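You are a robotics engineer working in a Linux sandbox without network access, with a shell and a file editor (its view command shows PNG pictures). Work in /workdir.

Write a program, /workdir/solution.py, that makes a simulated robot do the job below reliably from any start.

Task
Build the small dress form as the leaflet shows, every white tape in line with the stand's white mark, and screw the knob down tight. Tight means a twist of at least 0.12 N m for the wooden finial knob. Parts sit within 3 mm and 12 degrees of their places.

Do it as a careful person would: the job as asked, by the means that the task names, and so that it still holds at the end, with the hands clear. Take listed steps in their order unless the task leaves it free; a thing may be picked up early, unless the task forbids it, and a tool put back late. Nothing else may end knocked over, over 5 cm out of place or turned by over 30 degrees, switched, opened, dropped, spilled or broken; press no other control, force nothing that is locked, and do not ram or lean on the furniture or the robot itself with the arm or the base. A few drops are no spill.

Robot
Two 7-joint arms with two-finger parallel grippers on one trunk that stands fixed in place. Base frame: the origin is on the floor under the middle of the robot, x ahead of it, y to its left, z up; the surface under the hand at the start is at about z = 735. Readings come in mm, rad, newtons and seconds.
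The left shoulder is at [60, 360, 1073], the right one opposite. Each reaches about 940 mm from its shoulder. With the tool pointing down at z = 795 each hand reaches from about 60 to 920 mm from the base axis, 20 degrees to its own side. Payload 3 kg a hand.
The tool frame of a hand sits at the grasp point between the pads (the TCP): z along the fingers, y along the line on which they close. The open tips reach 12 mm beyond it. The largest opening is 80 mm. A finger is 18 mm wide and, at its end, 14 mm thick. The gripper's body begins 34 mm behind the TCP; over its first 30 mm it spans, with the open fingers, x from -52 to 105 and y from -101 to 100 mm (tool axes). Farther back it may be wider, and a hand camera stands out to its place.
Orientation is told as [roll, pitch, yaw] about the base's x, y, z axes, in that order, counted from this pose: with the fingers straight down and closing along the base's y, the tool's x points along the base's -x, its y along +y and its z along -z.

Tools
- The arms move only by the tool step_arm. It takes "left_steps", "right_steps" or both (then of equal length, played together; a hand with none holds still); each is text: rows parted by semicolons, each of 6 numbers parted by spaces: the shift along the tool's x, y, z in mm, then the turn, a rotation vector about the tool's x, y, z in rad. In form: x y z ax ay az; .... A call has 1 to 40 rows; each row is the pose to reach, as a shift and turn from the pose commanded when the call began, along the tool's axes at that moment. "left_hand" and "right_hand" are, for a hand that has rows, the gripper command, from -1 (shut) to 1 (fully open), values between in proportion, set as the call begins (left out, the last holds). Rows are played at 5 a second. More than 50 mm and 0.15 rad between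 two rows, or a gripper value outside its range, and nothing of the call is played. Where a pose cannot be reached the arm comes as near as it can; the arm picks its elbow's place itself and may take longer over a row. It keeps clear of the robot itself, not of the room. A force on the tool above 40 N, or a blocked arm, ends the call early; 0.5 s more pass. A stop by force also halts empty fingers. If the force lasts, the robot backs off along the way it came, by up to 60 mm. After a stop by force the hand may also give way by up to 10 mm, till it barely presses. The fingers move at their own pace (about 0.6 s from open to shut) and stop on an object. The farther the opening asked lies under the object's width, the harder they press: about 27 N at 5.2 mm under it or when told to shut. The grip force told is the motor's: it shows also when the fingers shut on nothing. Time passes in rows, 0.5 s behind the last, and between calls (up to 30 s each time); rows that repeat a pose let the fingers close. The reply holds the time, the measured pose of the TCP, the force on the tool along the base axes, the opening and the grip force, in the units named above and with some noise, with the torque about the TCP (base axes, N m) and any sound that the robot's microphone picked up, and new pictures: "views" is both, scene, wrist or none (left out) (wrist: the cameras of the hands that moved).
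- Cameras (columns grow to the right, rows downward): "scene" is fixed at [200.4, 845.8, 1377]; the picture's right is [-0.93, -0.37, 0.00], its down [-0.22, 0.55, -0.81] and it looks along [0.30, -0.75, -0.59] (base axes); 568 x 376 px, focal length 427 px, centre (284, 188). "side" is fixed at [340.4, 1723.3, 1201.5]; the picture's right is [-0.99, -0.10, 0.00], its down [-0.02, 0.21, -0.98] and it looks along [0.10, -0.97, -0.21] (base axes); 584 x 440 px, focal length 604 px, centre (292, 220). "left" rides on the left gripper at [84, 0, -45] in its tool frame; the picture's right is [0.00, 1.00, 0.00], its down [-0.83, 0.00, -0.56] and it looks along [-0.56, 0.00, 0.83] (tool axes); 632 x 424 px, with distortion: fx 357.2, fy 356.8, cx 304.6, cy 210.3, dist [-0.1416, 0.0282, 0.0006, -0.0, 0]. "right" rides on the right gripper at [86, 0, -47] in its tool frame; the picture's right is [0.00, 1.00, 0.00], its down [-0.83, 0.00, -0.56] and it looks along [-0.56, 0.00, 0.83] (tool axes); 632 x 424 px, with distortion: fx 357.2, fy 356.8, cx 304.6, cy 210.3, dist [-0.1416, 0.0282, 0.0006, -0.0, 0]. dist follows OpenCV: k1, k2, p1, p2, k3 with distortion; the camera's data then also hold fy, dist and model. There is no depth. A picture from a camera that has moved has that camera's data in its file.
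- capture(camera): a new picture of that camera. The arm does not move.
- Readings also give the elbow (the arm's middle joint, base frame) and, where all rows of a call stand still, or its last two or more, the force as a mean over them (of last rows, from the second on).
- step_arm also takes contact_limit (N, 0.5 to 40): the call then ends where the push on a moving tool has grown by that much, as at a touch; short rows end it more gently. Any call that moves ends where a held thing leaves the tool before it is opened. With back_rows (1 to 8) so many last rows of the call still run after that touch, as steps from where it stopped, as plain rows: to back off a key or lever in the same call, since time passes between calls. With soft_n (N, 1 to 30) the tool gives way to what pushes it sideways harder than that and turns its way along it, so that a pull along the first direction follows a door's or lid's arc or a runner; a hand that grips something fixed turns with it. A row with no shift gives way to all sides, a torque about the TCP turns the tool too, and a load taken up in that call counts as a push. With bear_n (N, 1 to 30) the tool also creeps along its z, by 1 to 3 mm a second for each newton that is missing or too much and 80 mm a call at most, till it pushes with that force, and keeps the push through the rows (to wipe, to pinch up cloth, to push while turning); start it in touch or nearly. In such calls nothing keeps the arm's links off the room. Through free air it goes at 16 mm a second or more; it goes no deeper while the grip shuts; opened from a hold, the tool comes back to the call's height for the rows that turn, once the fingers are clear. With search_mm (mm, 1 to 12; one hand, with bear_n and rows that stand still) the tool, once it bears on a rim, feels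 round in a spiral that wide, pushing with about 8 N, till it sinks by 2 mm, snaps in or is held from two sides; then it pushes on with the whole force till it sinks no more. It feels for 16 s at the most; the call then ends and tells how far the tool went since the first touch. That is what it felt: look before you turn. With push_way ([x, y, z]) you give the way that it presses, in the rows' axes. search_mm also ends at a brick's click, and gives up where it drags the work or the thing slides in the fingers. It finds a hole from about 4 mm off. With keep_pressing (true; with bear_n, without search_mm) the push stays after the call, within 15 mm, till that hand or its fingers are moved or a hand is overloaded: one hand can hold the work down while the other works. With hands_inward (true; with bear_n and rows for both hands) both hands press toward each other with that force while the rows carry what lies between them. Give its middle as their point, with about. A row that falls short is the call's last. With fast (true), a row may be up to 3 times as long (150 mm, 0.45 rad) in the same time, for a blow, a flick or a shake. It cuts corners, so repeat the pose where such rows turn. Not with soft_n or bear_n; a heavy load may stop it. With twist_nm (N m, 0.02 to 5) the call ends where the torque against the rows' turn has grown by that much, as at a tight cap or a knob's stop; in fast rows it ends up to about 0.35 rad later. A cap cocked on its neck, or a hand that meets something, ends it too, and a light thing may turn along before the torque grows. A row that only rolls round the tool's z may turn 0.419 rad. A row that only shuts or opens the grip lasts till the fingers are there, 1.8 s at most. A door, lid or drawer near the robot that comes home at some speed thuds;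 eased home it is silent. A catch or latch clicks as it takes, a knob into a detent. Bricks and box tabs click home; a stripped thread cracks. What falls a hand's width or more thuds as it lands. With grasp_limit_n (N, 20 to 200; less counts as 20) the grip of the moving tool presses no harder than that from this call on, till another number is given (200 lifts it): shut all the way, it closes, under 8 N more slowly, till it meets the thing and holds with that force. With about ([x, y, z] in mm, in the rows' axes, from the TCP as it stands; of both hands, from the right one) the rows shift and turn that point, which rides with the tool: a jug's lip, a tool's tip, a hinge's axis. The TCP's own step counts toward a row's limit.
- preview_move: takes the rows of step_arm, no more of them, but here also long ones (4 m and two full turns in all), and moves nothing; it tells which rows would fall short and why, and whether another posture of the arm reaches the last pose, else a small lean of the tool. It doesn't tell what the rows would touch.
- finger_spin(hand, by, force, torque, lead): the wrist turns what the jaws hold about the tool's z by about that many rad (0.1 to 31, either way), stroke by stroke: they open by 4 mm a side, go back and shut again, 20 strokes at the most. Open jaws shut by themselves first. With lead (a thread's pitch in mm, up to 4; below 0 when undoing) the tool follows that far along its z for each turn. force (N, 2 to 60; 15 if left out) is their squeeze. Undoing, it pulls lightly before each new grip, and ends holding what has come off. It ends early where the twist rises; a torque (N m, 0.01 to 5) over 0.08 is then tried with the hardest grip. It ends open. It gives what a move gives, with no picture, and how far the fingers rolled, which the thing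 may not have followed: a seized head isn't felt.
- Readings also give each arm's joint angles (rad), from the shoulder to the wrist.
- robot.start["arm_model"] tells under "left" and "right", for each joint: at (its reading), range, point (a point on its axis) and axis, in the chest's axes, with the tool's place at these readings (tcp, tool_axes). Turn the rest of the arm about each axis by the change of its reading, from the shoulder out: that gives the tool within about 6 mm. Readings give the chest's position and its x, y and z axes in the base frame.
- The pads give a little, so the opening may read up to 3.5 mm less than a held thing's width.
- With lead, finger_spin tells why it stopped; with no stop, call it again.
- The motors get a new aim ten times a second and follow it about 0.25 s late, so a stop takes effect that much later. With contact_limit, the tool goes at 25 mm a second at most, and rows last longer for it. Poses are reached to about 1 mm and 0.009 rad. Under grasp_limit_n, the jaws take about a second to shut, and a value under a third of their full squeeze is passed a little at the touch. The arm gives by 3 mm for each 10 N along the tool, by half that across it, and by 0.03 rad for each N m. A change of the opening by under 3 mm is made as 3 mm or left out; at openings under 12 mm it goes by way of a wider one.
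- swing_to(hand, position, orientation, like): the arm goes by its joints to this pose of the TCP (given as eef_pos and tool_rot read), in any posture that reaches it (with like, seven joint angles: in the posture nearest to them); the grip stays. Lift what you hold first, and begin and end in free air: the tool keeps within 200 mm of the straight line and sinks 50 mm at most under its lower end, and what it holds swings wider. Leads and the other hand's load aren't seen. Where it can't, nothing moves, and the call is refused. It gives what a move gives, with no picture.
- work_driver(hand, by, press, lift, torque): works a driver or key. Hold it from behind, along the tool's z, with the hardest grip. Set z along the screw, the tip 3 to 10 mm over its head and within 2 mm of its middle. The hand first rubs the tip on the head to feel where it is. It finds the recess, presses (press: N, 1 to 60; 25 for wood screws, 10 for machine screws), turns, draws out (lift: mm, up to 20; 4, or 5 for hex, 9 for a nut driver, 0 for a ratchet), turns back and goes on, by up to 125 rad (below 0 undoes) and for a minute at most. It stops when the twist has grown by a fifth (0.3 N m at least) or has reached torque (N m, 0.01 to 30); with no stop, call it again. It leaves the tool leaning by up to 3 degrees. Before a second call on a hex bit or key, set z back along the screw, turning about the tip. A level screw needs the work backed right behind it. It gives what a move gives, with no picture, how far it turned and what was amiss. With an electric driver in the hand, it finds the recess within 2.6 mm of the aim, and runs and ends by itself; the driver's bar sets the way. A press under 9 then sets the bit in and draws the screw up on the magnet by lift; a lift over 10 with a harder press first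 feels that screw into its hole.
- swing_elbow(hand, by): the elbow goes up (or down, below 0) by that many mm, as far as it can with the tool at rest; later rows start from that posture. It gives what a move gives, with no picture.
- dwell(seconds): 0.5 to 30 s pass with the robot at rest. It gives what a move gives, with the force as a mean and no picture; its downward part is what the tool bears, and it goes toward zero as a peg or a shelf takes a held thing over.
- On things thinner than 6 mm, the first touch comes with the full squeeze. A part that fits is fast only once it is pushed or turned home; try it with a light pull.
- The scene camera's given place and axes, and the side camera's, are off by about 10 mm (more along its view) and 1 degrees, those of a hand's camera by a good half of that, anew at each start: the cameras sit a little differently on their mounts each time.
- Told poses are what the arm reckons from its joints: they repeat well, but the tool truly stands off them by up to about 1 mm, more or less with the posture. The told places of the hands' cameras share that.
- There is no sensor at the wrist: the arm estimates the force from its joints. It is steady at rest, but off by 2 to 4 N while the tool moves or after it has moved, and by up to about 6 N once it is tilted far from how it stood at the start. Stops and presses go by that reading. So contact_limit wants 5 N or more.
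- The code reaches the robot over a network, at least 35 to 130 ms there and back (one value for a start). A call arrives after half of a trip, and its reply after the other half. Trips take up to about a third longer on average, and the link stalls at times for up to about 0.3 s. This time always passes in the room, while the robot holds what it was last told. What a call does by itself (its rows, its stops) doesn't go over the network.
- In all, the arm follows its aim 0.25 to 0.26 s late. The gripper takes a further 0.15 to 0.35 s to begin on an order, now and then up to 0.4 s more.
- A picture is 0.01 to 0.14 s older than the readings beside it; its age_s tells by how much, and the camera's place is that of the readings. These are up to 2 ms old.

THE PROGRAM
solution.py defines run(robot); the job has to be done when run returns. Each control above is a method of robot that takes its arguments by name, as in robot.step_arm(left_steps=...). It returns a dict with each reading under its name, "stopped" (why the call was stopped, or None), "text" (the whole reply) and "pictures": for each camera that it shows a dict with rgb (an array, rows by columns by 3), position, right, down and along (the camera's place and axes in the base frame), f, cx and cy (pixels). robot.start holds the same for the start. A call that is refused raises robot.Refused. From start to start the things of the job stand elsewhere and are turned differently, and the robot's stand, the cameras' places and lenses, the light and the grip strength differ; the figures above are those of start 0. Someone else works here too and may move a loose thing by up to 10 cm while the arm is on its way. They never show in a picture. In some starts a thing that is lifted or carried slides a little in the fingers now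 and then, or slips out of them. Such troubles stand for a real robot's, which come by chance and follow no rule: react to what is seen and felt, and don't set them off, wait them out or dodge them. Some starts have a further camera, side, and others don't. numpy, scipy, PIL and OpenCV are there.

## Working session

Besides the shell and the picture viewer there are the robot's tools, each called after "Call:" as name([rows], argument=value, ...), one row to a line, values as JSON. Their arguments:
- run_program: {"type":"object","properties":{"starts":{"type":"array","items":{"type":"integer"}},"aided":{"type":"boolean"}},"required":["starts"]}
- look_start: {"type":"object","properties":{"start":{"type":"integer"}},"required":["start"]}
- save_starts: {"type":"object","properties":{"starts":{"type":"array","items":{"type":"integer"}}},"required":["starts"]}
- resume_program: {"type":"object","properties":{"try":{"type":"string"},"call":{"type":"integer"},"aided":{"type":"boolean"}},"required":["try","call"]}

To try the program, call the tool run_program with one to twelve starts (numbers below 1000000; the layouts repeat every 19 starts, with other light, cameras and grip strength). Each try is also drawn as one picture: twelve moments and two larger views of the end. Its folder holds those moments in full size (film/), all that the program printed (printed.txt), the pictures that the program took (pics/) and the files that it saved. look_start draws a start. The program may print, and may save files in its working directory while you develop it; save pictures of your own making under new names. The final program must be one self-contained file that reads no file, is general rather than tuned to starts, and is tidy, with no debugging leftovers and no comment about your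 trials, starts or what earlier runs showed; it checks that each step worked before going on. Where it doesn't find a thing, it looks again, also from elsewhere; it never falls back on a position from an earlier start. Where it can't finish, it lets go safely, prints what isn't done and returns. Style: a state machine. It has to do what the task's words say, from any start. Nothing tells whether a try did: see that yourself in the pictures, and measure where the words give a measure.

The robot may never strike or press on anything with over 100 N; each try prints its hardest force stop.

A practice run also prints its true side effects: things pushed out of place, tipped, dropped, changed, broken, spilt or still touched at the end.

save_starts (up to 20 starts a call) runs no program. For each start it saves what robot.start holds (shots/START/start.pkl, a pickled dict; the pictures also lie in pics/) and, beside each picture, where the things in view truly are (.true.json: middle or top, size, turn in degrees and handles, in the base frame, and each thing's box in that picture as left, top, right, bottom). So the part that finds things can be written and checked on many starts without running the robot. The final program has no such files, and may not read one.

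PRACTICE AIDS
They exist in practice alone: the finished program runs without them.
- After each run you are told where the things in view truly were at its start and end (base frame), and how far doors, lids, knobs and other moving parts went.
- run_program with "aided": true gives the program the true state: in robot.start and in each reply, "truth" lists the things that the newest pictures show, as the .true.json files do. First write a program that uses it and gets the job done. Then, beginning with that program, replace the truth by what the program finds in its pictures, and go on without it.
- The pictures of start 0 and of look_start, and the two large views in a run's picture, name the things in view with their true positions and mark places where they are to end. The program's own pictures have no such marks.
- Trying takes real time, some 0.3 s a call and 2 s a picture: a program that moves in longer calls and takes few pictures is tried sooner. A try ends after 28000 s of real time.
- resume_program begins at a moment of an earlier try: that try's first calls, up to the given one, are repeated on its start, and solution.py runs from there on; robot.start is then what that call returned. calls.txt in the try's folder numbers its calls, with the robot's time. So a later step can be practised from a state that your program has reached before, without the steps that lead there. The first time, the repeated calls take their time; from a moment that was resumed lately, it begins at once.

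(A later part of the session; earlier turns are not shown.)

```bash
cd /workdir && ls && wc -l src/*.py debug_part.py build.py && cat build.py && cat src/00_head.py src/10_shapes.py
```

```text
build.py
cam0.py
debug_part.py
dev.py
gridcal.py
kin0.py
lib0.py
mont.py
pics
replay.py
runs
shots
solution.py
src
start0
tmp
   97 src/00_head.py
  124 src/10_shapes.py
  258 src/20_vision.py
  248 src/30_find.py
  185 src/40_arm.py
  131 src/50_plan.py
  377 src/60_job.py
   71 debug_part.py
   11 build.py
 1502 total
import glob,sys,re
code=''.join(open(f).read() for f in sorted(glob.glob('/workdir/src/*.py')))
if 'final' in sys.argv: code=''.join(l for l in code.splitlines(True) if not l.rstrip().endswith('#dbg'))
else: code+=open('/workdir/debug_part.py').read()
for extra in sys.argv[1:]:
    if extra.endswith('.pkl'):
        import pickle,os; d=pickle.load(open(extra,'rb')); k=re.search(r'start(\d+)',extra)[1]; d['start']=pickle.load(open(sorted(glob.glob(f'/workdir/runs/*_start{k}/start.pkl'))[-1],'rb')); d['start'].pop('pictures',0)
        if os.environ.get('STATE'): d['state']=os.environ['STATE']
        code+='\nRESUME=pickle.loads(%r)\n'%pickle.dumps(d)
    if extra.endswith('.py'): code+='\n'+open(extra).read()
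open('/workdir/solution.py','w').write(code); compile(code,'solution.py','exec'); print(len(code.splitlines()),'lines')
"""Builds the small dress form: threads the parts on the stand's rod and screws the knob down.

Lengths are in mm, angles in rad, poses are 4 x 4 matrices in the robot's base frame.
"""
import copy
import itertools
from collections import Counter, namedtuple
from enum import Enum, auto

import cv2
import numpy as np
from scipy.spatial.transform import Rotation

TABLE_Z = 735.0
BOARD_Z = 741.0
BOARD_SIZE = np.array([360.0, 880.0])
UP = np.array([0.0, 0.0, 1.0])
TOOL_DOWN = np.diag([-1.0, 1.0, -1.0])
DEGREE = np.pi / 180


# ---------------------------------------------------------------- geometry

def turn(vector):
    return cv2.Rodrigues(np.array(vector, float))[0]


def frame(position=(0, 0, 0), axes=np.eye(3)):
    pose = np.eye(4)
    pose[:3, :3], pose[:3, 3] = axes, position
    return pose


def inverse(pose):
    return frame(-pose[:3, 3] @ pose[:3, :3], pose[:3, :3].T)


def apply(pose, points):
    return np.asarray(points, float) @ pose[:3, :3].T + pose[:3, 3]


def turn_vector(axes):
    return cv2.Rodrigues(np.ascontiguousarray(axes))[0].ravel()


def offset(pose, origin):
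    """Shift and turn that lead from origin to pose, along the base's axes."""
    return np.r_[pose[:3, 3] - origin[:3, 3], turn_vector(pose[:3, :3] @ origin[:3, :3].T)]


def nudged(pose, step):
    """The pose after a shift and a turn about its own origin, along the base's axes."""
    return frame(pose[:3, 3] + step[:3], turn(step[3:6]) @ pose[:3, :3])


def shifted(pose, shift):
    return frame(pose[:3, 3] + shift, pose[:3, :3])


def at_height(pose, z):
    return shifted(pose, (z - pose[2, 3]) * UP)


def upright(position, yaw):
    return frame(position, turn(yaw * UP))


def tool_pose(position, yaw=0.0, pitch=0.0, roll=0.0):
    return frame(position, Rotation.from_euler("xyz", [roll, pitch, yaw]).as_matrix() @ TOOL_DOWN)


def yaw_of(pose):
    return np.arctan2(pose[1, 0] - pose[0, 1], pose[0, 0] + pose[1, 1])


def tilt_of(pose):
    return np.arccos(np.clip(pose[2, 2], -1, 1))


def wrap(angle):
    return (angle + np.pi) % (2 * np.pi) - np.pi


def norm(vectors):
    return np.linalg.norm(vectors, axis=-1)


def box(*spans):
    """The corners of a box with these spans along x, y and z."""
    return np.array(list(itertools.product(*spans)), float)


def apart(pose, other):
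    """Distance of two poses as seen from above."""
    return norm(pose[:2, 3] - other[:2, 3])


# ---------------------------------------------------------------- the kit

OUTLINE, CREASE, DARK, LIGHT = range(4)
AROUND = np.linspace(0, 2 * np.pi, 48, endpoint=False)


def ring(height, half_length, front=None, back=None, power=2.4):
    """A level circle or superellipse round the z axis; the front is toward -y."""
    if front is None:
        front, back, power = half_length, half_length, 2.0
    c, s = np.cos(AROUND), np.sin(AROUND)
    x = half_length * np.sign(c) * np.abs(c) ** (2 / power)
    y = np.where(s < 0, -front, back) * np.abs(s) ** (2 / power)
    return np.c_[x, y, np.full(len(x), height)]


def oblong(height, half_x, y0, y1, count=5):
    """Points along the sides of a level rectangle, anticlockwise, and the ways along them."""
    corners = np.array([[-half_x, y0, height], [half_x, y0, height], [half_x, y1, height], [-half_x, y1, height]])
    ways = np.roll(corners, -1, 0) - corners
    points = corners[:, None] + np.linspace(0.25, 0.75, count)[:, None] * ways[:, None]
    return points.reshape(-1, 3), np.repeat(ways / norm(ways)[:, None], count, 0)


def loop(points):
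    """A closed line's points and the ways along it."""
    ways = np.roll(points, -1, 0) - np.roll(points, 1, 0)
    return points, ways / norm(ways)[:, None]


class Shape:
    """A body lofted through rings. Its origin is at the foot of its axis, which is that of its hole."""

    def __init__(self, name, colour, rings, bore=None, taped=False, soft=False, flat_top=True):
        self.name, self.colour, self.taped, self.soft, self.flat_top = name, colour, taped, soft, flat_top
        self.skin = np.array([ring(*row) for row in rings])
        self.points = self.skin.reshape(-1, 3)
        low, high = self.points.min(0), self.points.max(0)
        self.size, self.middle, self.height = high - low, (high + low) / 2, high[2]
        self.tape = None
        if taped:
            self.bore = oblong(self.height, 5.3, -3.3, 3.3)
            self.tape = np.array([0.0, self.skin[-1, :, 1].min() + 4.2, self.height])
        else:
            self.bore = loop(ring(self.height, bore)[::2]) if bore else None

    def edges(self, eye, project):
        """Points of the edges that a camera at eye sees: point, way along the edge, kind."""
        pixels = project(self.points).astype(np.float32)
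        hull = cv2.convexHull(pixels, clockwise=True, returnPoints=False).ravel()
        ahead = np.roll(hull, -1)
        lengths = norm(pixels[ahead] - pixels[hull])
        ends = np.cumsum(lengths)
        along = (np.arange(72) + 0.5) / 72 * ends[-1]
        side = np.searchsorted(ends, along)
        a, b = hull[side], ahead[side]
        ways = self.points[b] - self.points[a]
        points = self.points[b] - ways * ((ends[side] - along) / lengths[side])[:, None]
        solid = np.abs(a // len(AROUND) - b // len(AROUND)) <= 1
        found = [(points[solid], ways[solid], OUTLINE)]
        if eye[2] > self.height + 8:
            if self.flat_top:
                rim, ways = loop(self.skin[-1])
                facing = np.einsum("ij,ij->i", np.cross(ways, UP), eye - rim) > 0.35 * (eye[2] - self.height)
                found.append((rim[facing], ways[facing], CREASE))
            if self.bore:
                found.append((*self.bore, DARK))
        return found


# Half length, front and back of the torso every 10 mm from the hips up; a slice is 20 mm of it.
TORSO = [(41.8, 24.0, 27.8), (43.0, 25.8, 29.4), (42.5, 25.6, 28.6), (41.5, 25.3, 28.0), (38.4, 23.2, 25.6),
         (35.5, 21.6, 23.0), (31.4, 21.3, 20.5), (30.5, 20.7, 19.6), (30.6, 21.0, 19.6), (33.4, 25.0, 20.4),
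         (35.7, 27.5, 20.8), (37.3, 30.8, 21.3), (39.0, 31.4, 21.7), (41.2, 28.2, 21.5), (43.6, 24.6, 21.5)]
SHOULDERS = [(0, *TORSO[-1]), (6, 45.7, 23.5, 21.6), (11, 45.6, 21.7, 21.0, 2.33), (16, 36.7, 17.5, 18.7, 2.13),
             (22, 17.0, 13.5, 14.0, 2.0)]

# A colour is its hue and the spread of it in degrees, then the least and the greatest saturation.
WOOD = (21, 9, 0.25, 0.6)
FELTS = {"purple": (280, 25, 0.1, 1), "blue": (226, 20, 0.1, 1), "teal": (181, 22, 0.1, 1), "green": (116, 30, 0.1, 1),
         "yellow": (45, 8, 0.35, 1), "orange": (24, 8, 0.4, 1), "red": (2, 7, 0.25, 1)}
COLUMN = Shape("column", WOOD, [(0, 17), (4, 17), (22, 15.5), (35, 17), (40, 17)], bore=6.8)
SLICES = [Shape(name + " slice", colour, [(10 * k, *TORSO[2 * i + k]) for k in range(3)], taped=True, soft=True)
          for i, (name, colour) in enumerate(FELTS.items())]
PINK = Shape("pink slice", (347, 9, 0.15, 0.55), SHOULDERS, taped=True, soft=True, flat_top=False)
NECK = Shape("neck", (39, 14, 0.11, 0.4), [(0, 13), (16, 13)], bore=6.5, soft=True)
CAP = Shape("neck cap", (39, 10, 0.35, 1), [(0, 16), (7, 16), (9.5, 13), (11, 8)], bore=2.8, flat_top=False)
KNOB = Shape("knob", WOOD, [(0, 8.5), (3, 8.5), (5, 7), (7, 9), (10, 11.3), (14, 12.9), (18, 13.4), (22, 13.2),
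                            (26, 11), (29, 7.5), (31, 2)], flat_top=False)

# The leaflet's order, and the height of each part's foot over the foot of the stand.
ORDER = [COLUMN, *SLICES, PINK, NECK, CAP, KNOB]
SEAT = dict(zip(ORDER, np.cumsum([18] + [shape.height for shape in ORDER[:-1]])))
ROD_TOP = 256.0
TIP_Z = BOARD_Z + ROD_TOP


class Stand(Shape):
    """The black foot with its white mark, under the parts that are on it already.

    The grey rod hardly shows against the board, so it is only known from the foot.
    """

    MARK = np.array([[0.0, -56.2, 11.5], [0.0, -21.8, 18.0]])
    ROD = np.r_[ring(18, 5.5), ring(ROD_TOP, 5.5)]

    def __init__(self, stacked=()):
        super().__init__("stand", None, [(0, 54), (3, 56.2), (10, 56.2), (18, 17)], flat_top=False)
        self.tape = self.MARK[0] + 0.3 * (self.MARK[1] - self.MARK[0])
        self.bodies = [self.ROD] + [shape.points[::2] + SEAT[shape] * UP for shape in stacked]

    def edges(self, eye, project):
        line, way = np.linspace(*self.MARK, 12)[1:-1], self.MARK[1] - self.MARK[0]
        groups = [(line + [2.8 * side, 0, 0], np.tile(side * way, (len(line), 1)), LIGHT) for side in (1, -1)]
        groups.append((*super().edges(eye, project)[0][:2], DARK))
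        covers = [cv2.convexHull(project(body).astype(np.float32)) for body in self.bodies]
        found = []
        for points, ways, kind in groups:
            clear = np.array([all(cv2.pointPolygonTest(cover, tuple(pixel), True) < -3 for cover in covers)
                              for pixel in project(points)], bool)
            found.append((points[clear], ways[clear], kind))
        return found
```

```bash
cd /workdir && cat src/20_vision.py
```

```text
# ---------------------------------------------------------------- pictures

class View:
    """One picture of a hand camera, with what is needed to measure in it."""

    def __init__(self, picture, camera):
        self.camera, self.rgb = camera, picture["rgb"]
        self.told = frame(picture["position"], np.c_[picture["right"], picture["down"], picture["along"]])
        self.focal = np.array([picture["f"], picture.get("fy", picture["f"])])
        self.centre = np.array([picture["cx"], picture["cy"]])
        self.dist = np.array(picture.get("dist", [0.0] * 5), float)
        self.hidden = np.zeros(self.rgb.shape[:2], np.uint8)
        self.layers = None

    @property
    def pose(self):
        return self.told @ self.camera.correction

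    def bare(self, origin=np.eye(4)):
        """The same picture with nothing hidden, measuring in the frame of origin."""
        view = copy.copy(self)
        view.told, view.hidden = inverse(origin) @ self.told, np.zeros_like(self.hidden)
        return view

    def local(self, points):
        pose = self.pose
        return (points - pose[:3, 3]) @ pose[:3, :3]

    def pixels(self, local):
        xy = local[..., :2] / np.maximum(local[..., 2:], 1.0)
        r2 = np.minimum((xy ** 2).sum(-1, keepdims=True), 2.5)
        k1, k2, p1, p2, k3 = self.dist
        skew = np.array([p2, p1])
        bent = xy * (1 + r2 * (k1 + r2 * (k2 + r2 * k3)) + 2 * (xy @ skew)[..., None]) + r2 * skew
        return bent * self.focal + self.centre

    def project(self, points):
        return self.pixels(self.local(np.asarray(points, float)))

    def rays(self, pixels):
        matrix = np.array([[self.focal[0], 0, self.centre[0]], [0, self.focal[1], self.centre[1]], [0, 0, 1]])
        xy = cv2.undistortPoints(np.array(pixels, float).reshape(-1, 1, 2), matrix, self.dist)[:, 0]
        return np.c_[xy, np.ones(len(xy))] @ self.pose[:3, :3].T

    def on_level(self, pixels, z):
        """Where the pixels' rays meet the level z; rays that point upward end far away."""
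        rays, eye = self.rays(pixels), self.pose[:3, 3]
        return eye + rays * ((z - eye[2]) / np.minimum(rays[:, 2], -0.02))[:, None]

    def scale(self, point):
        """Pixels per mm at a point."""
        return self.focal[0] / max(self.local(np.asarray(point, float))[2], 30.0)

    def hide(self, points, margin=3):
        """Marks the pixels behind a convex body as not to be measured."""
        hull = cv2.convexHull(np.clip(self.project(points), -2000, 2000).astype(np.int32))
        cv2.fillConvexPoly(self.hidden, hull, 1)
        cv2.polylines(self.hidden, [hull], True, 1, 2 * margin)

    def shows(self, pixels, border=3):
        rows, columns = self.hidden.shape
        inside = np.all((pixels >= border) & (pixels < np.array([columns, rows]) - border), -1)
        u, v = np.clip(pixels, 0, [columns - 1, rows - 1]).astype(int).T
        return inside & (self.hidden[v, u] == 0)

    def sample(self, pixels):
        """Lab colour and balanced RGB at an array of pixels."""
        if self.layers is None:
            rgb = cv2.GaussianBlur(self.rgb.astype(np.float32), (0, 0), 0.6) * self.camera.balance
            self.layers = cv2.cvtColor(np.clip(rgb / 255, 0, 1), cv2.COLOR_RGB2Lab), rgb
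        if pixels is None:
            return self.layers
        where = np.atleast_3d(pixels).astype(np.float32) if pixels.ndim == 3 else pixels[None].astype(np.float32)
        found = [cv2.remap(layer, where, None, cv2.INTER_LINEAR, borderMode=cv2.BORDER_REPLICATE)
                 for layer in self.layers]
        return found if pixels.ndim == 3 else [layer[0] for layer in found]


class Camera:
    """What is learnt about a hand camera: its colour balance and how it really sits on its mount."""

    def __init__(self):
        self.correction, self.calibrated = np.eye(4), False
        self.balance = np.ones(3, np.float32)

    def balance_on(self, views):
        """The board is the coolest grey of any size in the pictures."""
        small = [cv2.resize(view.rgb[:300], None, fx=1 / 8, fy=1 / 8, interpolation=cv2.INTER_AREA) for view in views]
        rgb = np.concatenate([image.reshape(-1, 3) for image in small]).astype(float)
        rgb = rgb[(rgb.min(1) > 30) & (rgb.max(1) < 240)]
        tint = np.log(rgb / rgb[:, 1:2])
        warmth = tint[:, 0] - tint[:, 2]
        low, high = np.percentile(warmth, [5, 25])
        self.balance = np.exp(-np.median(tint[(warmth >= low) & (warmth <= high)], 0)).astype(np.float32)
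        for view in views:
            view.layers = None


def ramp(value, low, high):
    return np.clip((value - low) / (high - low), 0, 1)


def hue_and_saturation(rgb):
    hsv = cv2.cvtColor(np.atleast_3d(rgb) if rgb.ndim == 3 else rgb[None], cv2.COLOR_RGB2HSV).reshape(rgb.shape)
    return hsv[..., 0], hsv[..., 1] * hsv[..., 2] / (hsv[..., 2] + 8)


def likeness(rgb, colour):
    """How much colours look like a part's, from 0 to 1. A colour of None is black."""
    hue, saturation = hue_and_saturation(rgb)
    if colour is None:
        return ramp(saturation, 0.45, 0.3)
    wanted, width, palest, richest = colour
    return (ramp(np.abs((hue - wanted + 180) % 360 - 180), 1.6 * width, width)
            * ramp(saturation, 0.6 * palest, 1.2 * palest) * ramp(saturation, richest + 0.08, richest))


# ---------------------------------------------------------------- fitting shapes to pictures

Match = namedtuple("Match", "thing view points normals pixels weights kinds")
FREE = np.array([30, 30, 10, 0.35, 0.35, 1.0])
FLAT = np.array([30, 30, 0.2, 0.002, 0.002, 1.0])
MOUNT = np.array([10, 10, 12, 0.015, 0.015, 0.015])
SQUASH_SPREAD = 0.008
STEPS = np.arange(-20, 21)
SLOPE = np.array([(STEPS - at) * np.exp(-0.5 * ((STEPS - at) / 1.8) ** 2) for at in STEPS[5:-5]]) / 3.24
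INSIDE = np.array([(STEPS < at - 1) & (STEPS >= at - 5) for at in STEPS[5:-5]]) / 4.0
OUTSIDE = INSIDE[::-1, ::-1]


class Thing:
    """A shape at a pose. A soft thing in the fingers is squashed along an axis of its own."""

    def __init__(self, shape, pose, spread=FREE):
        self.shape, self.pose = shape, pose
        self.expected, self.spread = pose, spread
        self.squash, self.expected_squash, self.squash_axis = 0.0, 0.0, None
        self.ignored = []
        self.support, self.matches = 0.0, []

    def stretch(self, points):
        """How far each point moves when the thing is squashed flat."""
        if self.squash_axis is None:
            return np.zeros_like(points)
        return -np.outer((points - self.shape.middle) @ self.squash_axis, self.squash_axis)

    def place(self, points):
        return apply(self.pose, points + self.squash * self.stretch(points))

    @property
    def middle(self):
        return apply(self.pose, self.shape.middle)

    @property
    def hull(self):
        return self.place(self.shape.points)

    def match(self, view, reach):
        """Looks for the shape's edges in the view, up to reach pixels across where they should be."""
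        eye = apply(inverse(self.pose), view.pose[:3, 3])
        groups = self.shape.edges(eye, lambda points: view.project(self.place(points)))
        points, ways = (np.concatenate([group[i] for group in groups]) for i in (0, 1))
        kinds = np.concatenate([np.full(len(group[0]), group[2]) for group in groups])
        pixels = view.project(self.place(points))
        along = view.project(self.place(points + 0.02 * ways / norm(ways)[:, None])) - pixels
        normals = along[:, ::-1] * [-1, 1] / (norm(along)[:, None] + 1e-9)
        keep = view.shows(pixels) & ~np.isin(kinds, self.ignored)
        if keep.sum() < 8:
            return None
        points, kinds, pixels, normals = points[keep], kinds[keep], pixels[keep], normals[keep]
        step = max(0.5, reach / 14)
        lab, rgb = view.sample(pixels[:, None] + step * STEPS[:, None] * normals[:, None])
        rise = SLOPE @ lab
        strength = norm(rise * [0.7, 1, 1])
        like = likeness(rgb, self.shape.colour)
        inside, outside = like @ INSIDE.T, like @ OUTSIDE.T
        kind = kinds[:, None]
        strength = np.select([kind == OUTLINE, kind == CREASE, kind == DARK],
                             [strength * (0.2 + inside) * (1.3 - outside) / 1.56, strength * inside,
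                              np.maximum(rise[..., 0], 0) * (0.2 + outside)], np.maximum(-rise[..., 0], 0))
        peaks = (strength[:, 1:-1] >= strength[:, :-2]) & (strength[:, 1:-1] > strength[:, 2:])
        nearness = np.exp(-0.5 * (step * STEPS[6:-6] / reach) ** 2)
        score = np.sqrt(strength[:, 1:-1]) * peaks * nearness
        best, rows = score.argmax(1) + 1, np.arange(len(score))
        pure = np.where(kind >= DARK, np.abs(rise[..., 0]), norm(rise * [0.7, 1, 1]))
        before, peak, after = (pure[rows, best + i] for i in (-1, 0, 1))
        fine = np.clip(0.5 * (after - before) / np.maximum(2 * peak - before - after, 1e-3), -1, 1)
        found = pixels + (step * (STEPS[5:-5][best] + fine))[:, None] * normals
        weights = ramp(strength[rows, best], 0.6, 5.0) * (score.max(1) > 0) * view.shows(found)
        if reach > 4:
            weights *= kinds != CREASE
        return Match(self, view, points, normals, found, weights, kinds)


def misses(match):
    """How far, in pixels, each of the model's edge points is from the edge found for it."""
    return np.einsum("ij,ij->i", match.view.project(match.thing.place(match.points)) - match.pixels, match.normals)


def adjust(matches, things, cameras, tolerance):
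    """One robust Gauss-Newton step on the things' poses and squash and on the cameras' mounts."""
    first = {id(item): 7 * i for i, item in enumerate([*things, *cameras])}
    hessian, slope = np.zeros((7 * len(first),) * 2), np.zeros(7 * len(first))
    for item in [*things, *cameras]:
        if isinstance(item, Camera):
            drift, spread = np.r_[offset(item.correction, np.eye(4)), 0], MOUNT
        else:
            drift, spread = np.r_[offset(item.pose, item.expected), item.squash - item.expected_squash], item.spread
        own, stiffness = first[id(item)] + np.arange(7), np.r_[spread, SQUASH_SPREAD] ** -2.0
        hessian[own, own] += stiffness
        slope[own] += stiffness * drift
    for match in matches:
        thing, view, miss = match.thing, match.view, misses(match)
        world = thing.place(match.points)
        local = view.local(world)
        here = view.pixels(local)
        pull = np.stack([((view.pixels(local + 0.01 * axis) - here) * match.normals).sum(1) / 0.01
                         for axis in np.eye(3)], 1)
        push = pull @ view.pose[:3, :3].T
        blocks = [push, np.cross(world - thing.pose[:3, 3], push),
                  (push * (thing.stretch(match.points) @ thing.pose[:3, :3].T)).sum(1)]
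        own = first[id(thing)] + np.arange(7)
        if id(view.camera) in first:
            axes = view.camera.correction[:3, :3].T
            blocks += [-pull @ axes, -np.cross(local, pull) @ axes]
            own = np.r_[own, first[id(view.camera)] + np.arange(6)]
        jacobian = np.column_stack(blocks)
        weights = match.weights / (1 + (miss / tolerance) ** 2) ** 2 / (2 * tolerance) ** 2
        hessian[np.ix_(own, own)] += jacobian.T @ (jacobian * weights[:, None])
        slope[own] += jacobian.T @ (weights * miss)
    step = -np.linalg.solve(hessian, slope)
    for item in [*things, *cameras]:
        own = step[first[id(item)]:][:7]
        if isinstance(item, Camera):
            item.correction = nudged(item.correction, own)
        else:
            item.pose, item.squash = nudged(item.pose, own), np.clip(item.squash + own[6], 0, 0.45)


def fit(sightings, reach, cameras=()):
    """Fits things to the views that show them, from up to reach mm off; sightings are (thing, view) pairs.

    Each thing's support becomes the share of its edge points that lie on an edge in the pictures.
    """
    things = list({id(thing): thing for thing, _ in sightings}.values())
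    spans = [max(reach * view.scale(thing.middle), 2.0) for thing, view in sightings]
    levels = int(np.ceil(np.log(max(spans) / 2) / np.log(1.6)))
    for level in [0, *range(levels + 1), levels]:
        now = [max(span / 1.6 ** level, 2.0) for span in spans]
        matches = [match for (thing, view), span in zip(sightings, now) if (match := thing.match(view, span))]
        for _ in range(3):
            adjust(matches, things, cameras, 0.45 * np.median(now))
    for thing in things:
        thing.matches = [match for match in matches if match.thing is thing]
        scores = [(np.sqrt(m.weights) * ramp(np.abs(misses(m)), 1.8, 0.9))[m.kinds != CREASE] for m in thing.matches]
        thing.support = np.concatenate(scores).mean() if sum(map(len, scores)) >= 20 else 0.0
```

```bash
cd /workdir && cat src/30_find.py
```

```text
# ---------------------------------------------------------------- finding things

CELL, LEVEL = 2.5, BOARD_Z + 15
GRID_X, GRID_Y = np.arange(180, 950, CELL), np.arange(-900, 900, CELL)
GRID = np.stack(np.meshgrid(GRID_X, GRID_Y, indexing="ij"), -1)


def from_above(view, z):
    """The view's colours laid out on the level z over GRID, and where it shows that level."""
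    points = np.dstack([GRID, np.full(GRID.shape[:2], z)])
    local = view.local(points)
    pixels = view.pixels(local)
    seen = view.shows(pixels.reshape(-1, 2), 1).reshape(GRID.shape[:2])
    seen &= (norm(local[..., :2]) < 1.4 * local[..., 2]) & (norm(local) < 2.0 * (view.pose[2, 3] - z))
    return view.sample(pixels)[1], seen


def band_mean(values, seen, inner, outer):
    """Mean of the seen cells between two radii round each cell, and the share of them that is seen."""
    reach = int(outer / CELL)
    radius = CELL * np.hypot(*np.mgrid[-reach:reach + 1, -reach:reach + 1])
    kernel = ((radius >= inner) & (radius <= outer)).astype(np.float32)
    share = cv2.filter2D(seen.astype(np.float32), -1, kernel / kernel.sum())
    return cv2.filter2D((values * seen).astype(np.float32), -1, kernel / kernel.sum()) / (share + 1e-3), share


def guesses(view, level, shape, allowed, most=3):
    """Rough poses of blobs that have the shape's colour and size, the likeliest first."""
    rgb, seen = level
    length, width = shape.size[:2]
    if shape.colour is None:
        grey = rgb.max(-1)
        like = ramp(grey / np.median(grey[seen & allowed]), 0.8, 0.5) * likeness(rgb, None)
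    else:
        like = likeness(rgb, shape.colour)
    body, share = band_mean(like, seen, 0.3 * width * (shape.colour is None), 0.45 * width)
    score = body - band_mean(like, seen, 0.5 * length + 8, 0.5 * length + 18)[0]
    if shape is NECK:
        wall = band_mean(rgb[..., 1], seen, 8, 12)[0]
        hole = ramp(band_mean(rgb[..., 1], seen, 0, 4)[0] / (wall + 1), 0.9, 0.4)
        score = 0.5 * score + hole * band_mean(like, seen, 8, 12)[0]
    score = cv2.GaussianBlur(score * (share > 0.7) * allowed, (0, 0), 0.12 * width / CELL)
    for _ in range(most):
        peak = np.unravel_index(score.argmax(), score.shape)
        if score[peak] < 0.22:
            return
        near = norm(GRID - GRID[peak]) < 0.5 * length + 12
        score[near] = 0
        centre, yaw = GRID[peak], 0.0
        if shape.taped:
            mass = (like * seen)[near] + 1e-6
            centre = np.average(GRID[near], 0, mass)
            axis = np.linalg.eigh(np.cov(GRID[near].T, aweights=mass))[1][:, 1]
            yaw = np.arctan2(axis[1], axis[0])
        middle = view.on_level(view.project([*centre, LEVEL]), BOARD_Z + 0.6 * shape.height)[0]
        yield upright([*middle[:2], BOARD_Z], yaw)


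def tape_contrast(thing, view):
    """How much whiter it is where the tape should be than beside it."""
    spots = thing.shape.tape + np.array([[x, y, 0] for x in (0, -8, 8) for y in (-1.5, 0, 1.5)])
    pixels = view.project(thing.place(spots))
    if not view.shows(pixels).all():
        return 0.0
    white = view.sample(pixels)[1].min(1).reshape(3, 3).mean(1)
    return float(1 - white[1:].max() / (white[0] + 1))


def face_front(thing, views, yaws):
    """Turns a thing about its middle by the one of these angles that puts its tape on white."""
    def turned(yaw):
        centre = frame(thing.shape.middle)
        return Thing(thing.shape, thing.pose @ centre @ upright((0, 0, 0), yaw) @ inverse(centre), thing.spread)
    return max(map(turned, yaws), key=lambda option: sum(tape_contrast(option, view) for view in views))


def locate(shape, pose, views, reach, spread=FLAT):
    """Fits the shape to the views from a rough pose."""
    thing = Thing(shape, pose, spread)
    fit([(thing, view) for view in views], reach)
    if shape.tape is not None:
        thing = face_front(thing, views, np.arange(0, 360, 180 if shape.taped else 3) * DEGREE)
        fit([(thing, view) for view in views], 4)
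    return thing


def in_sight(view, point):
    return view.shows(view.project([point]), 8)[0] and norm(view.local(point)) < 2.0 * (view.pose[2, 3] - point[2])


def find_board(views):
    """Pose of the middle of the grey board, with its length along y."""
    grey, count = np.zeros((2, *GRID.shape[:2]), np.float32)
    for view in views:
        rgb, seen = from_above(view, BOARD_Z)
        rgb = cv2.blur(rgb, (3, 3)) + 1
        grey += seen * ramp(np.abs(np.log(rgb[..., 0] / rgb[..., 2]) - 0.01), 0.11, 0.04) * (rgb[..., 1] > 40)
        count += seen
    grey /= np.maximum(count, 1)
    best = None
    for yaw in np.arange(-12, 13, 1.0) * DEGREE:
        steps = CELL * np.arange(-110, 111), CELL * np.arange(-205, 206)
        local = np.abs(np.stack(np.meshgrid(*steps, indexing="ij"), -1) @ turn(yaw * UP)[:2, :2])
        outside = (local - BOARD_SIZE / 2).max(-1)
        kernel = np.where(outside < 0, np.where(outside > -25, 1.0, 0.2), -1.0 * (outside < 25))
        score = cv2.filter2D(grey, -1, kernel.astype(np.float32), borderType=cv2.BORDER_CONSTANT)
        peak = np.unravel_index(score.argmax(), score.shape)
        if best is None or score[peak] > best[0]:
            best = score[peak], upright([*GRID[peak], BOARD_Z], yaw)
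    return best[1]


def beyond(board, xy):
    """How far points are outside the board's edge; negative on the board."""
    return (np.abs((np.asarray(xy) - board[:2, 3]) @ board[:2, :2]) - BOARD_SIZE / 2).max(-1)


def find_leaflet(views, board, things):
    """Points on the leaflet, which leans back from the front of the print that is seen behind the board."""
    local = (GRID - board[:2, 3]) @ board[:2, :2]
    behind = (local[..., 0] > BOARD_SIZE[0] / 2 + 12) & (np.abs(local[..., 1]) < BOARD_SIZE[1] / 2 + 40)
    for thing in things:
        behind &= norm(GRID - thing.middle[:2]) > thing.shape.size[0] / 2 + 25
    ink = np.zeros(GRID.shape[:2], bool)
    for view in views:
        rgb, seen = from_above(view, TABLE_Z)
        image = np.clip(rgb, 0, 255).astype(np.uint8)
        darker = (1 - (image + 1.0) / (cv2.medianBlur(image, 21) + 1.0)).max(-1) > 0.25
        ink |= darker & behind & (cv2.erode(seen.astype(np.uint8), np.ones((5, 5), np.uint8)) > 0)
    count, labels = cv2.connectedComponents(cv2.dilate(ink.astype(np.uint8), np.ones((17, 17), np.uint8)))
    sizes = np.bincount(labels[ink], minlength=count)
    if sizes.max() < 150:
        return np.empty((0, 3))
    cells = np.argwhere(ink & (labels == sizes.argmax()))[:, ::-1].astype(np.int32)
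    sheet = cv2.fillConvexPoly(np.zeros(ink.shape, np.uint8), cv2.convexHull(cells), 1)
    sheet = cv2.dilate(sheet, np.ones((7, 13), np.uint8))
    front = [(GRID_X[sheet[:, j].argmax()], GRID_Y[j]) for j in np.flatnonzero(sheet.any(0))[::5]]
    return np.array([[x + 0.45 * rise, y, TABLE_Z + rise] for x, y in front for rise in range(0, 281, 14)])


def colour_share(thing, view):
    """How much of the thing's face has its colour."""
    skin = thing.shape.skin[-1 if thing.shape.flat_top else len(thing.shape.skin) // 2, ::3]
    pixels = view.project(thing.place(skin * [0.75, 0.75, 1]))
    return likeness(view.sample(pixels)[1], thing.shape.colour).mean()


def merit(thing, views):
    """How well a fitted thing agrees with the views, from 0 to 1."""
    return thing.support * min(1.0, 0.3 + np.mean([colour_share(thing, view) for view in views]))


def sightings_in(views, shapes, allowed):
    """Every likely place of each shape in each view, as (view, thing) pairs."""
    found = []
    for view in views:
        level = from_above(view, LEVEL)
        found += [(view, locate(shape, pose, [view], 10))
                  for shape in shapes for pose in guesses(view, level, shape, allowed)]
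    return [(view, thing) for view, thing in found if merit(thing, [view]) > 0.4]


def agree(sightings):
    """For each shape the sightings of the place that the views speak for most; no two share a place."""
    groups = []
    for view, thing in sightings:
        group = [(other_view, other) for other_view, other in sightings
                 if other.shape is thing.shape and apart(other.pose, thing.pose) < 30]
        views = {seen_in for seen_in, _ in sightings if in_sight(seen_in, thing.middle)} | {view}
        total = sum(merit(other, [other_view]) ** 3 for other_view, other in group)
        groups.append((total / (len(views) + 0.5), merit(thing, [view]), thing, group))
    chosen = {}
    for _, _, thing, group in sorted(groups, key=lambda entry: entry[:2], reverse=True):
        if thing.shape not in chosen and all(apart(thing.pose, other.pose) > 22 for other, _ in chosen.values()):
            chosen[thing.shape] = thing, group
    return chosen


def lies_flat(pose):
    return tilt_of(pose) < 4 * DEGREE and abs(pose[2, 3] - BOARD_Z) < 2.5


def resolve(chosen, cameras=()):
    """Fits each thing to all the views that saw it, together with the mounts of these cameras."""
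    things, matches, pairs = [], [], []
    for best, group in chosen.values():
        thing = Thing(best.shape, best.pose, FLAT)
        things.append(thing)
        for view, other in group:
            if abs(wrap(yaw_of(other.pose) - yaw_of(best.pose))) < 15 * DEGREE:
                matches += [match._replace(thing=thing) for match in other.matches]
                pairs.append((thing, view))
    if not things:
        return {}
    for tolerance in (20, 12, 7, 4, 2, 1, 1):
        adjust(matches, things, cameras, tolerance)
    for thing in things:
        if thing.shape in ORDER[:-1]:
            trial = Thing(thing.shape, thing.pose)
            fit([(trial, view) for other, view in pairs if other is thing], 4)
            if not lies_flat(trial.pose) and trial.support > 0.5:
                thing.pose, thing.spread = trial.pose, FREE
    fit(pairs, 2, cameras)
    return {thing.shape: thing for thing in things}


def find_stand(views, stacked, allowed):
    shape = Stand(stacked)
    stand = resolve(agree(sightings_in(views, [shape], allowed))).get(shape)
    return stand and locate(shape, stand.pose, [view for view in views if in_sight(view, stand.middle)], 3)


def refit(thing, view, reach):
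    """The loose thing as a close view shows it, flat on the board unless it clearly isn't."""
    free = Thing(thing.shape, thing.pose, FLAT if thing.shape is KNOB else FREE)
    fit([(free, view)], reach)
    flat = Thing(thing.shape, upright([*free.pose[:2, 3], BOARD_Z], yaw_of(free.pose)), FLAT)
    fit([(flat, view)], 3)
    return flat if flat.support > free.support - 0.12 else free


STEADY = np.array([1.0, 0.6, 0.7, 0.04, 0.025, 0.03])
SLIDING = np.array([8, 0.6, 8, 0.04, 0.3, 0.03])
SLIDES = [(0, 0, 0), (0, 8, 0), (9, 0, 0), (-9, 0, 0), (0, 0, 0.35), (0, 0, -0.35), (0, 6, 0.7), (0, 6, -0.7)]


def fit_in_hand(shape, pose, view, width, spread, ignored=()):
    """Fits the held thing in the tool's frame, centred between the pads and squashed to their width."""
    thing = Thing(shape, shifted(pose, [0, -apply(pose, shape.middle)[1], 0]), spread)
    thing.ignored = ignored
    if shape.soft:
        thing.squash = thing.expected_squash = max(0.0, 1 - (width + 1.4) / np.ptp(thing.hull[:, 1]))
        thing.squash_axis = thing.pose[1, :3]
    fit([(thing, view)], 3 if spread is STEADY else 6)
    return thing


def find_in_hand(shape, expected, view, width):
    """The held thing in the tool's frame; it may have slid along the pads or turned between them."""
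    best = fit_in_hand(shape, expected, view, width, STEADY)
    for along, down, pitch in SLIDES:
        if best.support < 0.75:
            guess = frame((along, 0, down), turn([0, pitch, 0])) @ expected
            thing = fit_in_hand(shape, guess, view, width, SLIDING)
            best = thing if thing.support > best.support + 0.08 else best
    return best
```

```bash
cd /workdir && cat src/40_arm.py
```

```text
# ---------------------------------------------------------------- arms

TRAVEL_Z, PARK_Z = 1090.0, 1140.0
ROW_SHIFT, ROW_TURN, ROWS_A_CALL = 45.0, 0.135, 22
CAMERA_PLACE = np.array([85.0, 0.0, -47.0])
GENTLE_GRIP_N = 20


class Setback(Exception):
    """A step didn't go as it should."""


def way(start, goal, pace=ROW_SHIFT):
    """Poses a row apart on the straight way from start to goal."""
    step = offset(goal, start)
    count = int(max(norm(step[:3]) / pace, norm(step[3:]) / ROW_TURN)) + 1
    return [nudged(start, share * step) for share in np.arange(1, count + 1) / count]


def aloft(pose):
    """The pose, raised if need be to the height that clears the rod."""
    return at_height(pose, max(pose[2, 3], TRAVEL_Z))


def balls(points, radius):
    return np.c_[points, np.full(len(points), radius)]


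class Chain:
    """The joints of an arm, to rehearse moves with."""

    def __init__(self, start, hand):
        model = start["arm_model"][hand]
        chest = frame(start["chest position"], np.array(start["chest axes"]).T)
        self.at, self.limits = np.array(model["at"]), np.array(model["range"])
        self.points, self.axes = apply(chest, model["point"]), np.array(model["axis"]) @ chest[:3, :3].T
        self.tool = chest @ frame(model["tcp"], np.array(model["tool_axes"]).T)
        self.shoulder = self.points[0]

    def forward(self, joints):
        """A point on each joint's axis, the axes and the tool's pose."""
        moved, points, axes = np.eye(4), [], []
        for point, axis, angle in zip(self.points, self.axes, joints - self.at):
            points.append(apply(moved, point))
            axes.append(moved[:3, :3] @ axis)
            spin = turn(axis * angle)
            moved = moved @ frame(point - spin @ point, spin)
        return np.array(points), np.array(axes), moved @ self.tool

    def toward(self, joints, pose, free=np.ones(7)):
        """The joints after a row to this pose; like the robot's, they move as little as they can."""
        for _ in range(2):
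            points, axes, tool = self.forward(joints)
            jacobian = np.c_[np.cross(axes, tool[:3, 3] - points) / 1000, axes].T * free
            miss = offset(pose, tool) * [1e-3, 1e-3, 1e-3, 1, 1, 1]
            joints = joints + jacobian.T @ np.linalg.solve(jacobian @ jacobian.T + 1e-5 * np.eye(6), miss)
            joints = np.clip(joints, *self.limits.T)
        return joints

    def posture(self, pose):
        """Joints that hold the tool at a pose with the elbow straight up, away from the walls."""
        joints, middle = self.at * [0, 1, 0, 1, 0, 1, 1], self.limits[6].mean()
        joints[0] = np.arctan2(*(pose[:2, 3] - self.shoulder[:2])[::-1]) * self.axes[0, 2]
        twist = yaw_of(pose @ inverse(self.forward(joints)[2])) * self.axes[6, 2]
        joints[6] = np.clip(middle + wrap(joints[6] + twist - middle), *self.limits[6])
        for step in way(self.forward(joints)[2], pose, 80) + [pose]:
            joints = self.toward(joints, step, free=np.arange(7) != 2)
        return joints

    def journey(self, joints, start, goal):
        """The joints along the way that Arm.travel takes, each with the pose that they are meant to reach."""
        for pose in way(start, aloft(start)):
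            joints = self.toward(joints, pose)
            yield joints, pose
        swung = self.posture(aloft(goal))
        yield swung, aloft(goal)
        for share in np.arange(0.1, 1, 0.1):
            yield joints + share * (swung - joints), None
        joints = swung
        for pose in way(aloft(goal), goal):
            joints = self.toward(joints, pose)
            yield joints, pose

    def links(self, joints):
        """Balls (x, y, z, radius) round the elbow, the forearm and the wrist, and the tool's pose."""
        points, axes, tool = self.forward(joints)
        elbow, wrist = points[3], points[5]
        fork = wrist + 0.3 * (elbow - wrist)
        rods = [(elbow, fork, 6, 68), (*apply(tool, [[0, 0, -135], [0, 0, -235]]), 4, 58)]
        rods += [(point - 68 * axis, point + 68 * axis, 4, radius)
                 for point, axis, radius in ((elbow, axes[3], 65), (fork, axes[5], 55), (wrist, axes[5], 62))]
        return np.concatenate([balls(np.linspace(a, b, count), radius) for a, b, count, radius in rods]), tool


def finger_bodies(width):
    """Corners of the pads and of the slanted fingers behind them, in the tool's frame."""
    for side in (1, -1):
        yield box((-9, 9), (side * width / 2, side * (width / 2 + 14)), (-8, 12))
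        yield np.r_[box((-9, 9), (side * width / 2, side * (width / 2 + 14)), (-8,)),
                    box((-11, 11), (side * (width / 2 + 4), side * (width / 2 + 28)), (-36,))]


class Arm:
    """An arm with its gripper and its camera, and its latest readings."""

    def __init__(self, robot, hand):
        self.robot, self.hand, self.side = robot, hand, 1 if hand == "left" else -1
        self.chain, self.camera = Chain(robot.start, hand), Camera()
        self.read(robot.start)
        self.rest_y = self.side * 400

    def read(self, reply):
        """Takes the readings of a reply; tells why the call was stopped, if it was."""
        roll, pitch, yaw = reply[self.hand + "_tool_rot"]
        self.pose = tool_pose(reply[self.hand + "_eef_pos"], yaw, pitch, roll)
        self.joints, self.width = np.array(reply[self.hand + "_joint angles"]), reply[self.hand + "_width"]
        self.force, self.torque = (np.array(reply[self.hand + name]) for name in ("_wrist_force", "_wrist_torque"))
        return reply["stopped"]

    def play(self, poses, opening=None, **options):
        """Plays a row to each pose; tells why the arm was stopped, if it was."""
        if opening is not None:
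            options[self.hand + "_hand"] = float(np.clip(opening / 40 - 1, -1, 1))
        origin = self.pose
        for first in range(0, len(poses), ROWS_A_CALL):
            steps = [offset(inverse(origin) @ pose, np.eye(4)) for pose in poses[first:first + ROWS_A_CALL]]
            rows = "; ".join(" ".join(f"{value:.5f}" for value in step) for step in steps)
            stopped = self.read(self.robot.step_arm(**{self.hand + "_steps": rows}, **options))
            if stopped:
                return stopped
            origin = poses[first + len(steps) - 1]
        return None

    def check_arrival(self, goal, stopped):
        miss = offset(self.pose, goal)
        if stopped or norm(miss[:3]) > 12 or norm(miss[3:]) > 0.08:
            raise Setback(f"the {self.hand} arm didn't get where it should: {stopped or 'out of reach'}")

    def move(self, goal, pace=ROW_SHIFT, **options):
        """Goes straight to a pose that is meant to be free."""
        self.check_arrival(goal, self.play(way(self.pose, goal, pace) + [goal], **options))

    def travel(self, goal, **options):
        """Goes up, swings across in a good posture and comes down to a pose."""
        if self.pose[2, 3] < TRAVEL_Z - 3:
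            self.move(aloft(self.pose))
        above, joints = aloft(goal), self.chain.posture(aloft(goal))
        if np.abs(joints - self.joints).max() > 0.03:
            angles = Rotation.from_matrix(above[:3, :3] @ TOOL_DOWN).as_euler("xyz")
            reply = self.robot.swing_to(hand=self.hand, position=above[:3, 3].tolist(),
                                        orientation=angles.tolist(), like=joints.tolist())
            self.check_arrival(above, self.read(reply))
            note('swing', np.abs(joints - self.joints).max(), offset(self.pose, above))  #dbg
        if goal[2, 3] < TRAVEL_Z or options:
            self.move(goal, **options)

    def feel(self, goal, limit, pace=4.0):
        """Goes slowly toward a pose; tells whether it touched something."""
        return bool(self.play(way(self.pose, goal, pace), contact_limit=limit))

    def set_fingers(self, opening, rows=3, **options):
        return self.play([self.pose] * rows, opening, **options)

    def shut(self, force=GENTLE_GRIP_N):
        return self.set_fingers(0, rows=8, grasp_limit_n=force)

    @property
    def rest(self):
        return tool_pose((450, self.rest_y, PARK_Z), -self.side * np.pi / 2)

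    def park(self):
        self.travel(self.rest)

    def look(self):
        view = View(self.robot.capture(camera=self.hand)["pictures"][self.hand], self.camera)
        for body in finger_bodies(self.width):
            view.hide(apply(self.pose, body), 4 if self.camera.calibrated else 25)
        return view

    def vantage(self, x, y, yaw, pitch, roll=0.0):
        """The tool's pose that puts the camera high over (x, y); the angles are mirrored for the right arm."""
        pose = tool_pose((x, y, 1207), self.side * yaw * DEGREE, pitch * DEGREE, self.side * roll * DEGREE)
        return pose @ frame(-CAMERA_PLACE)
```

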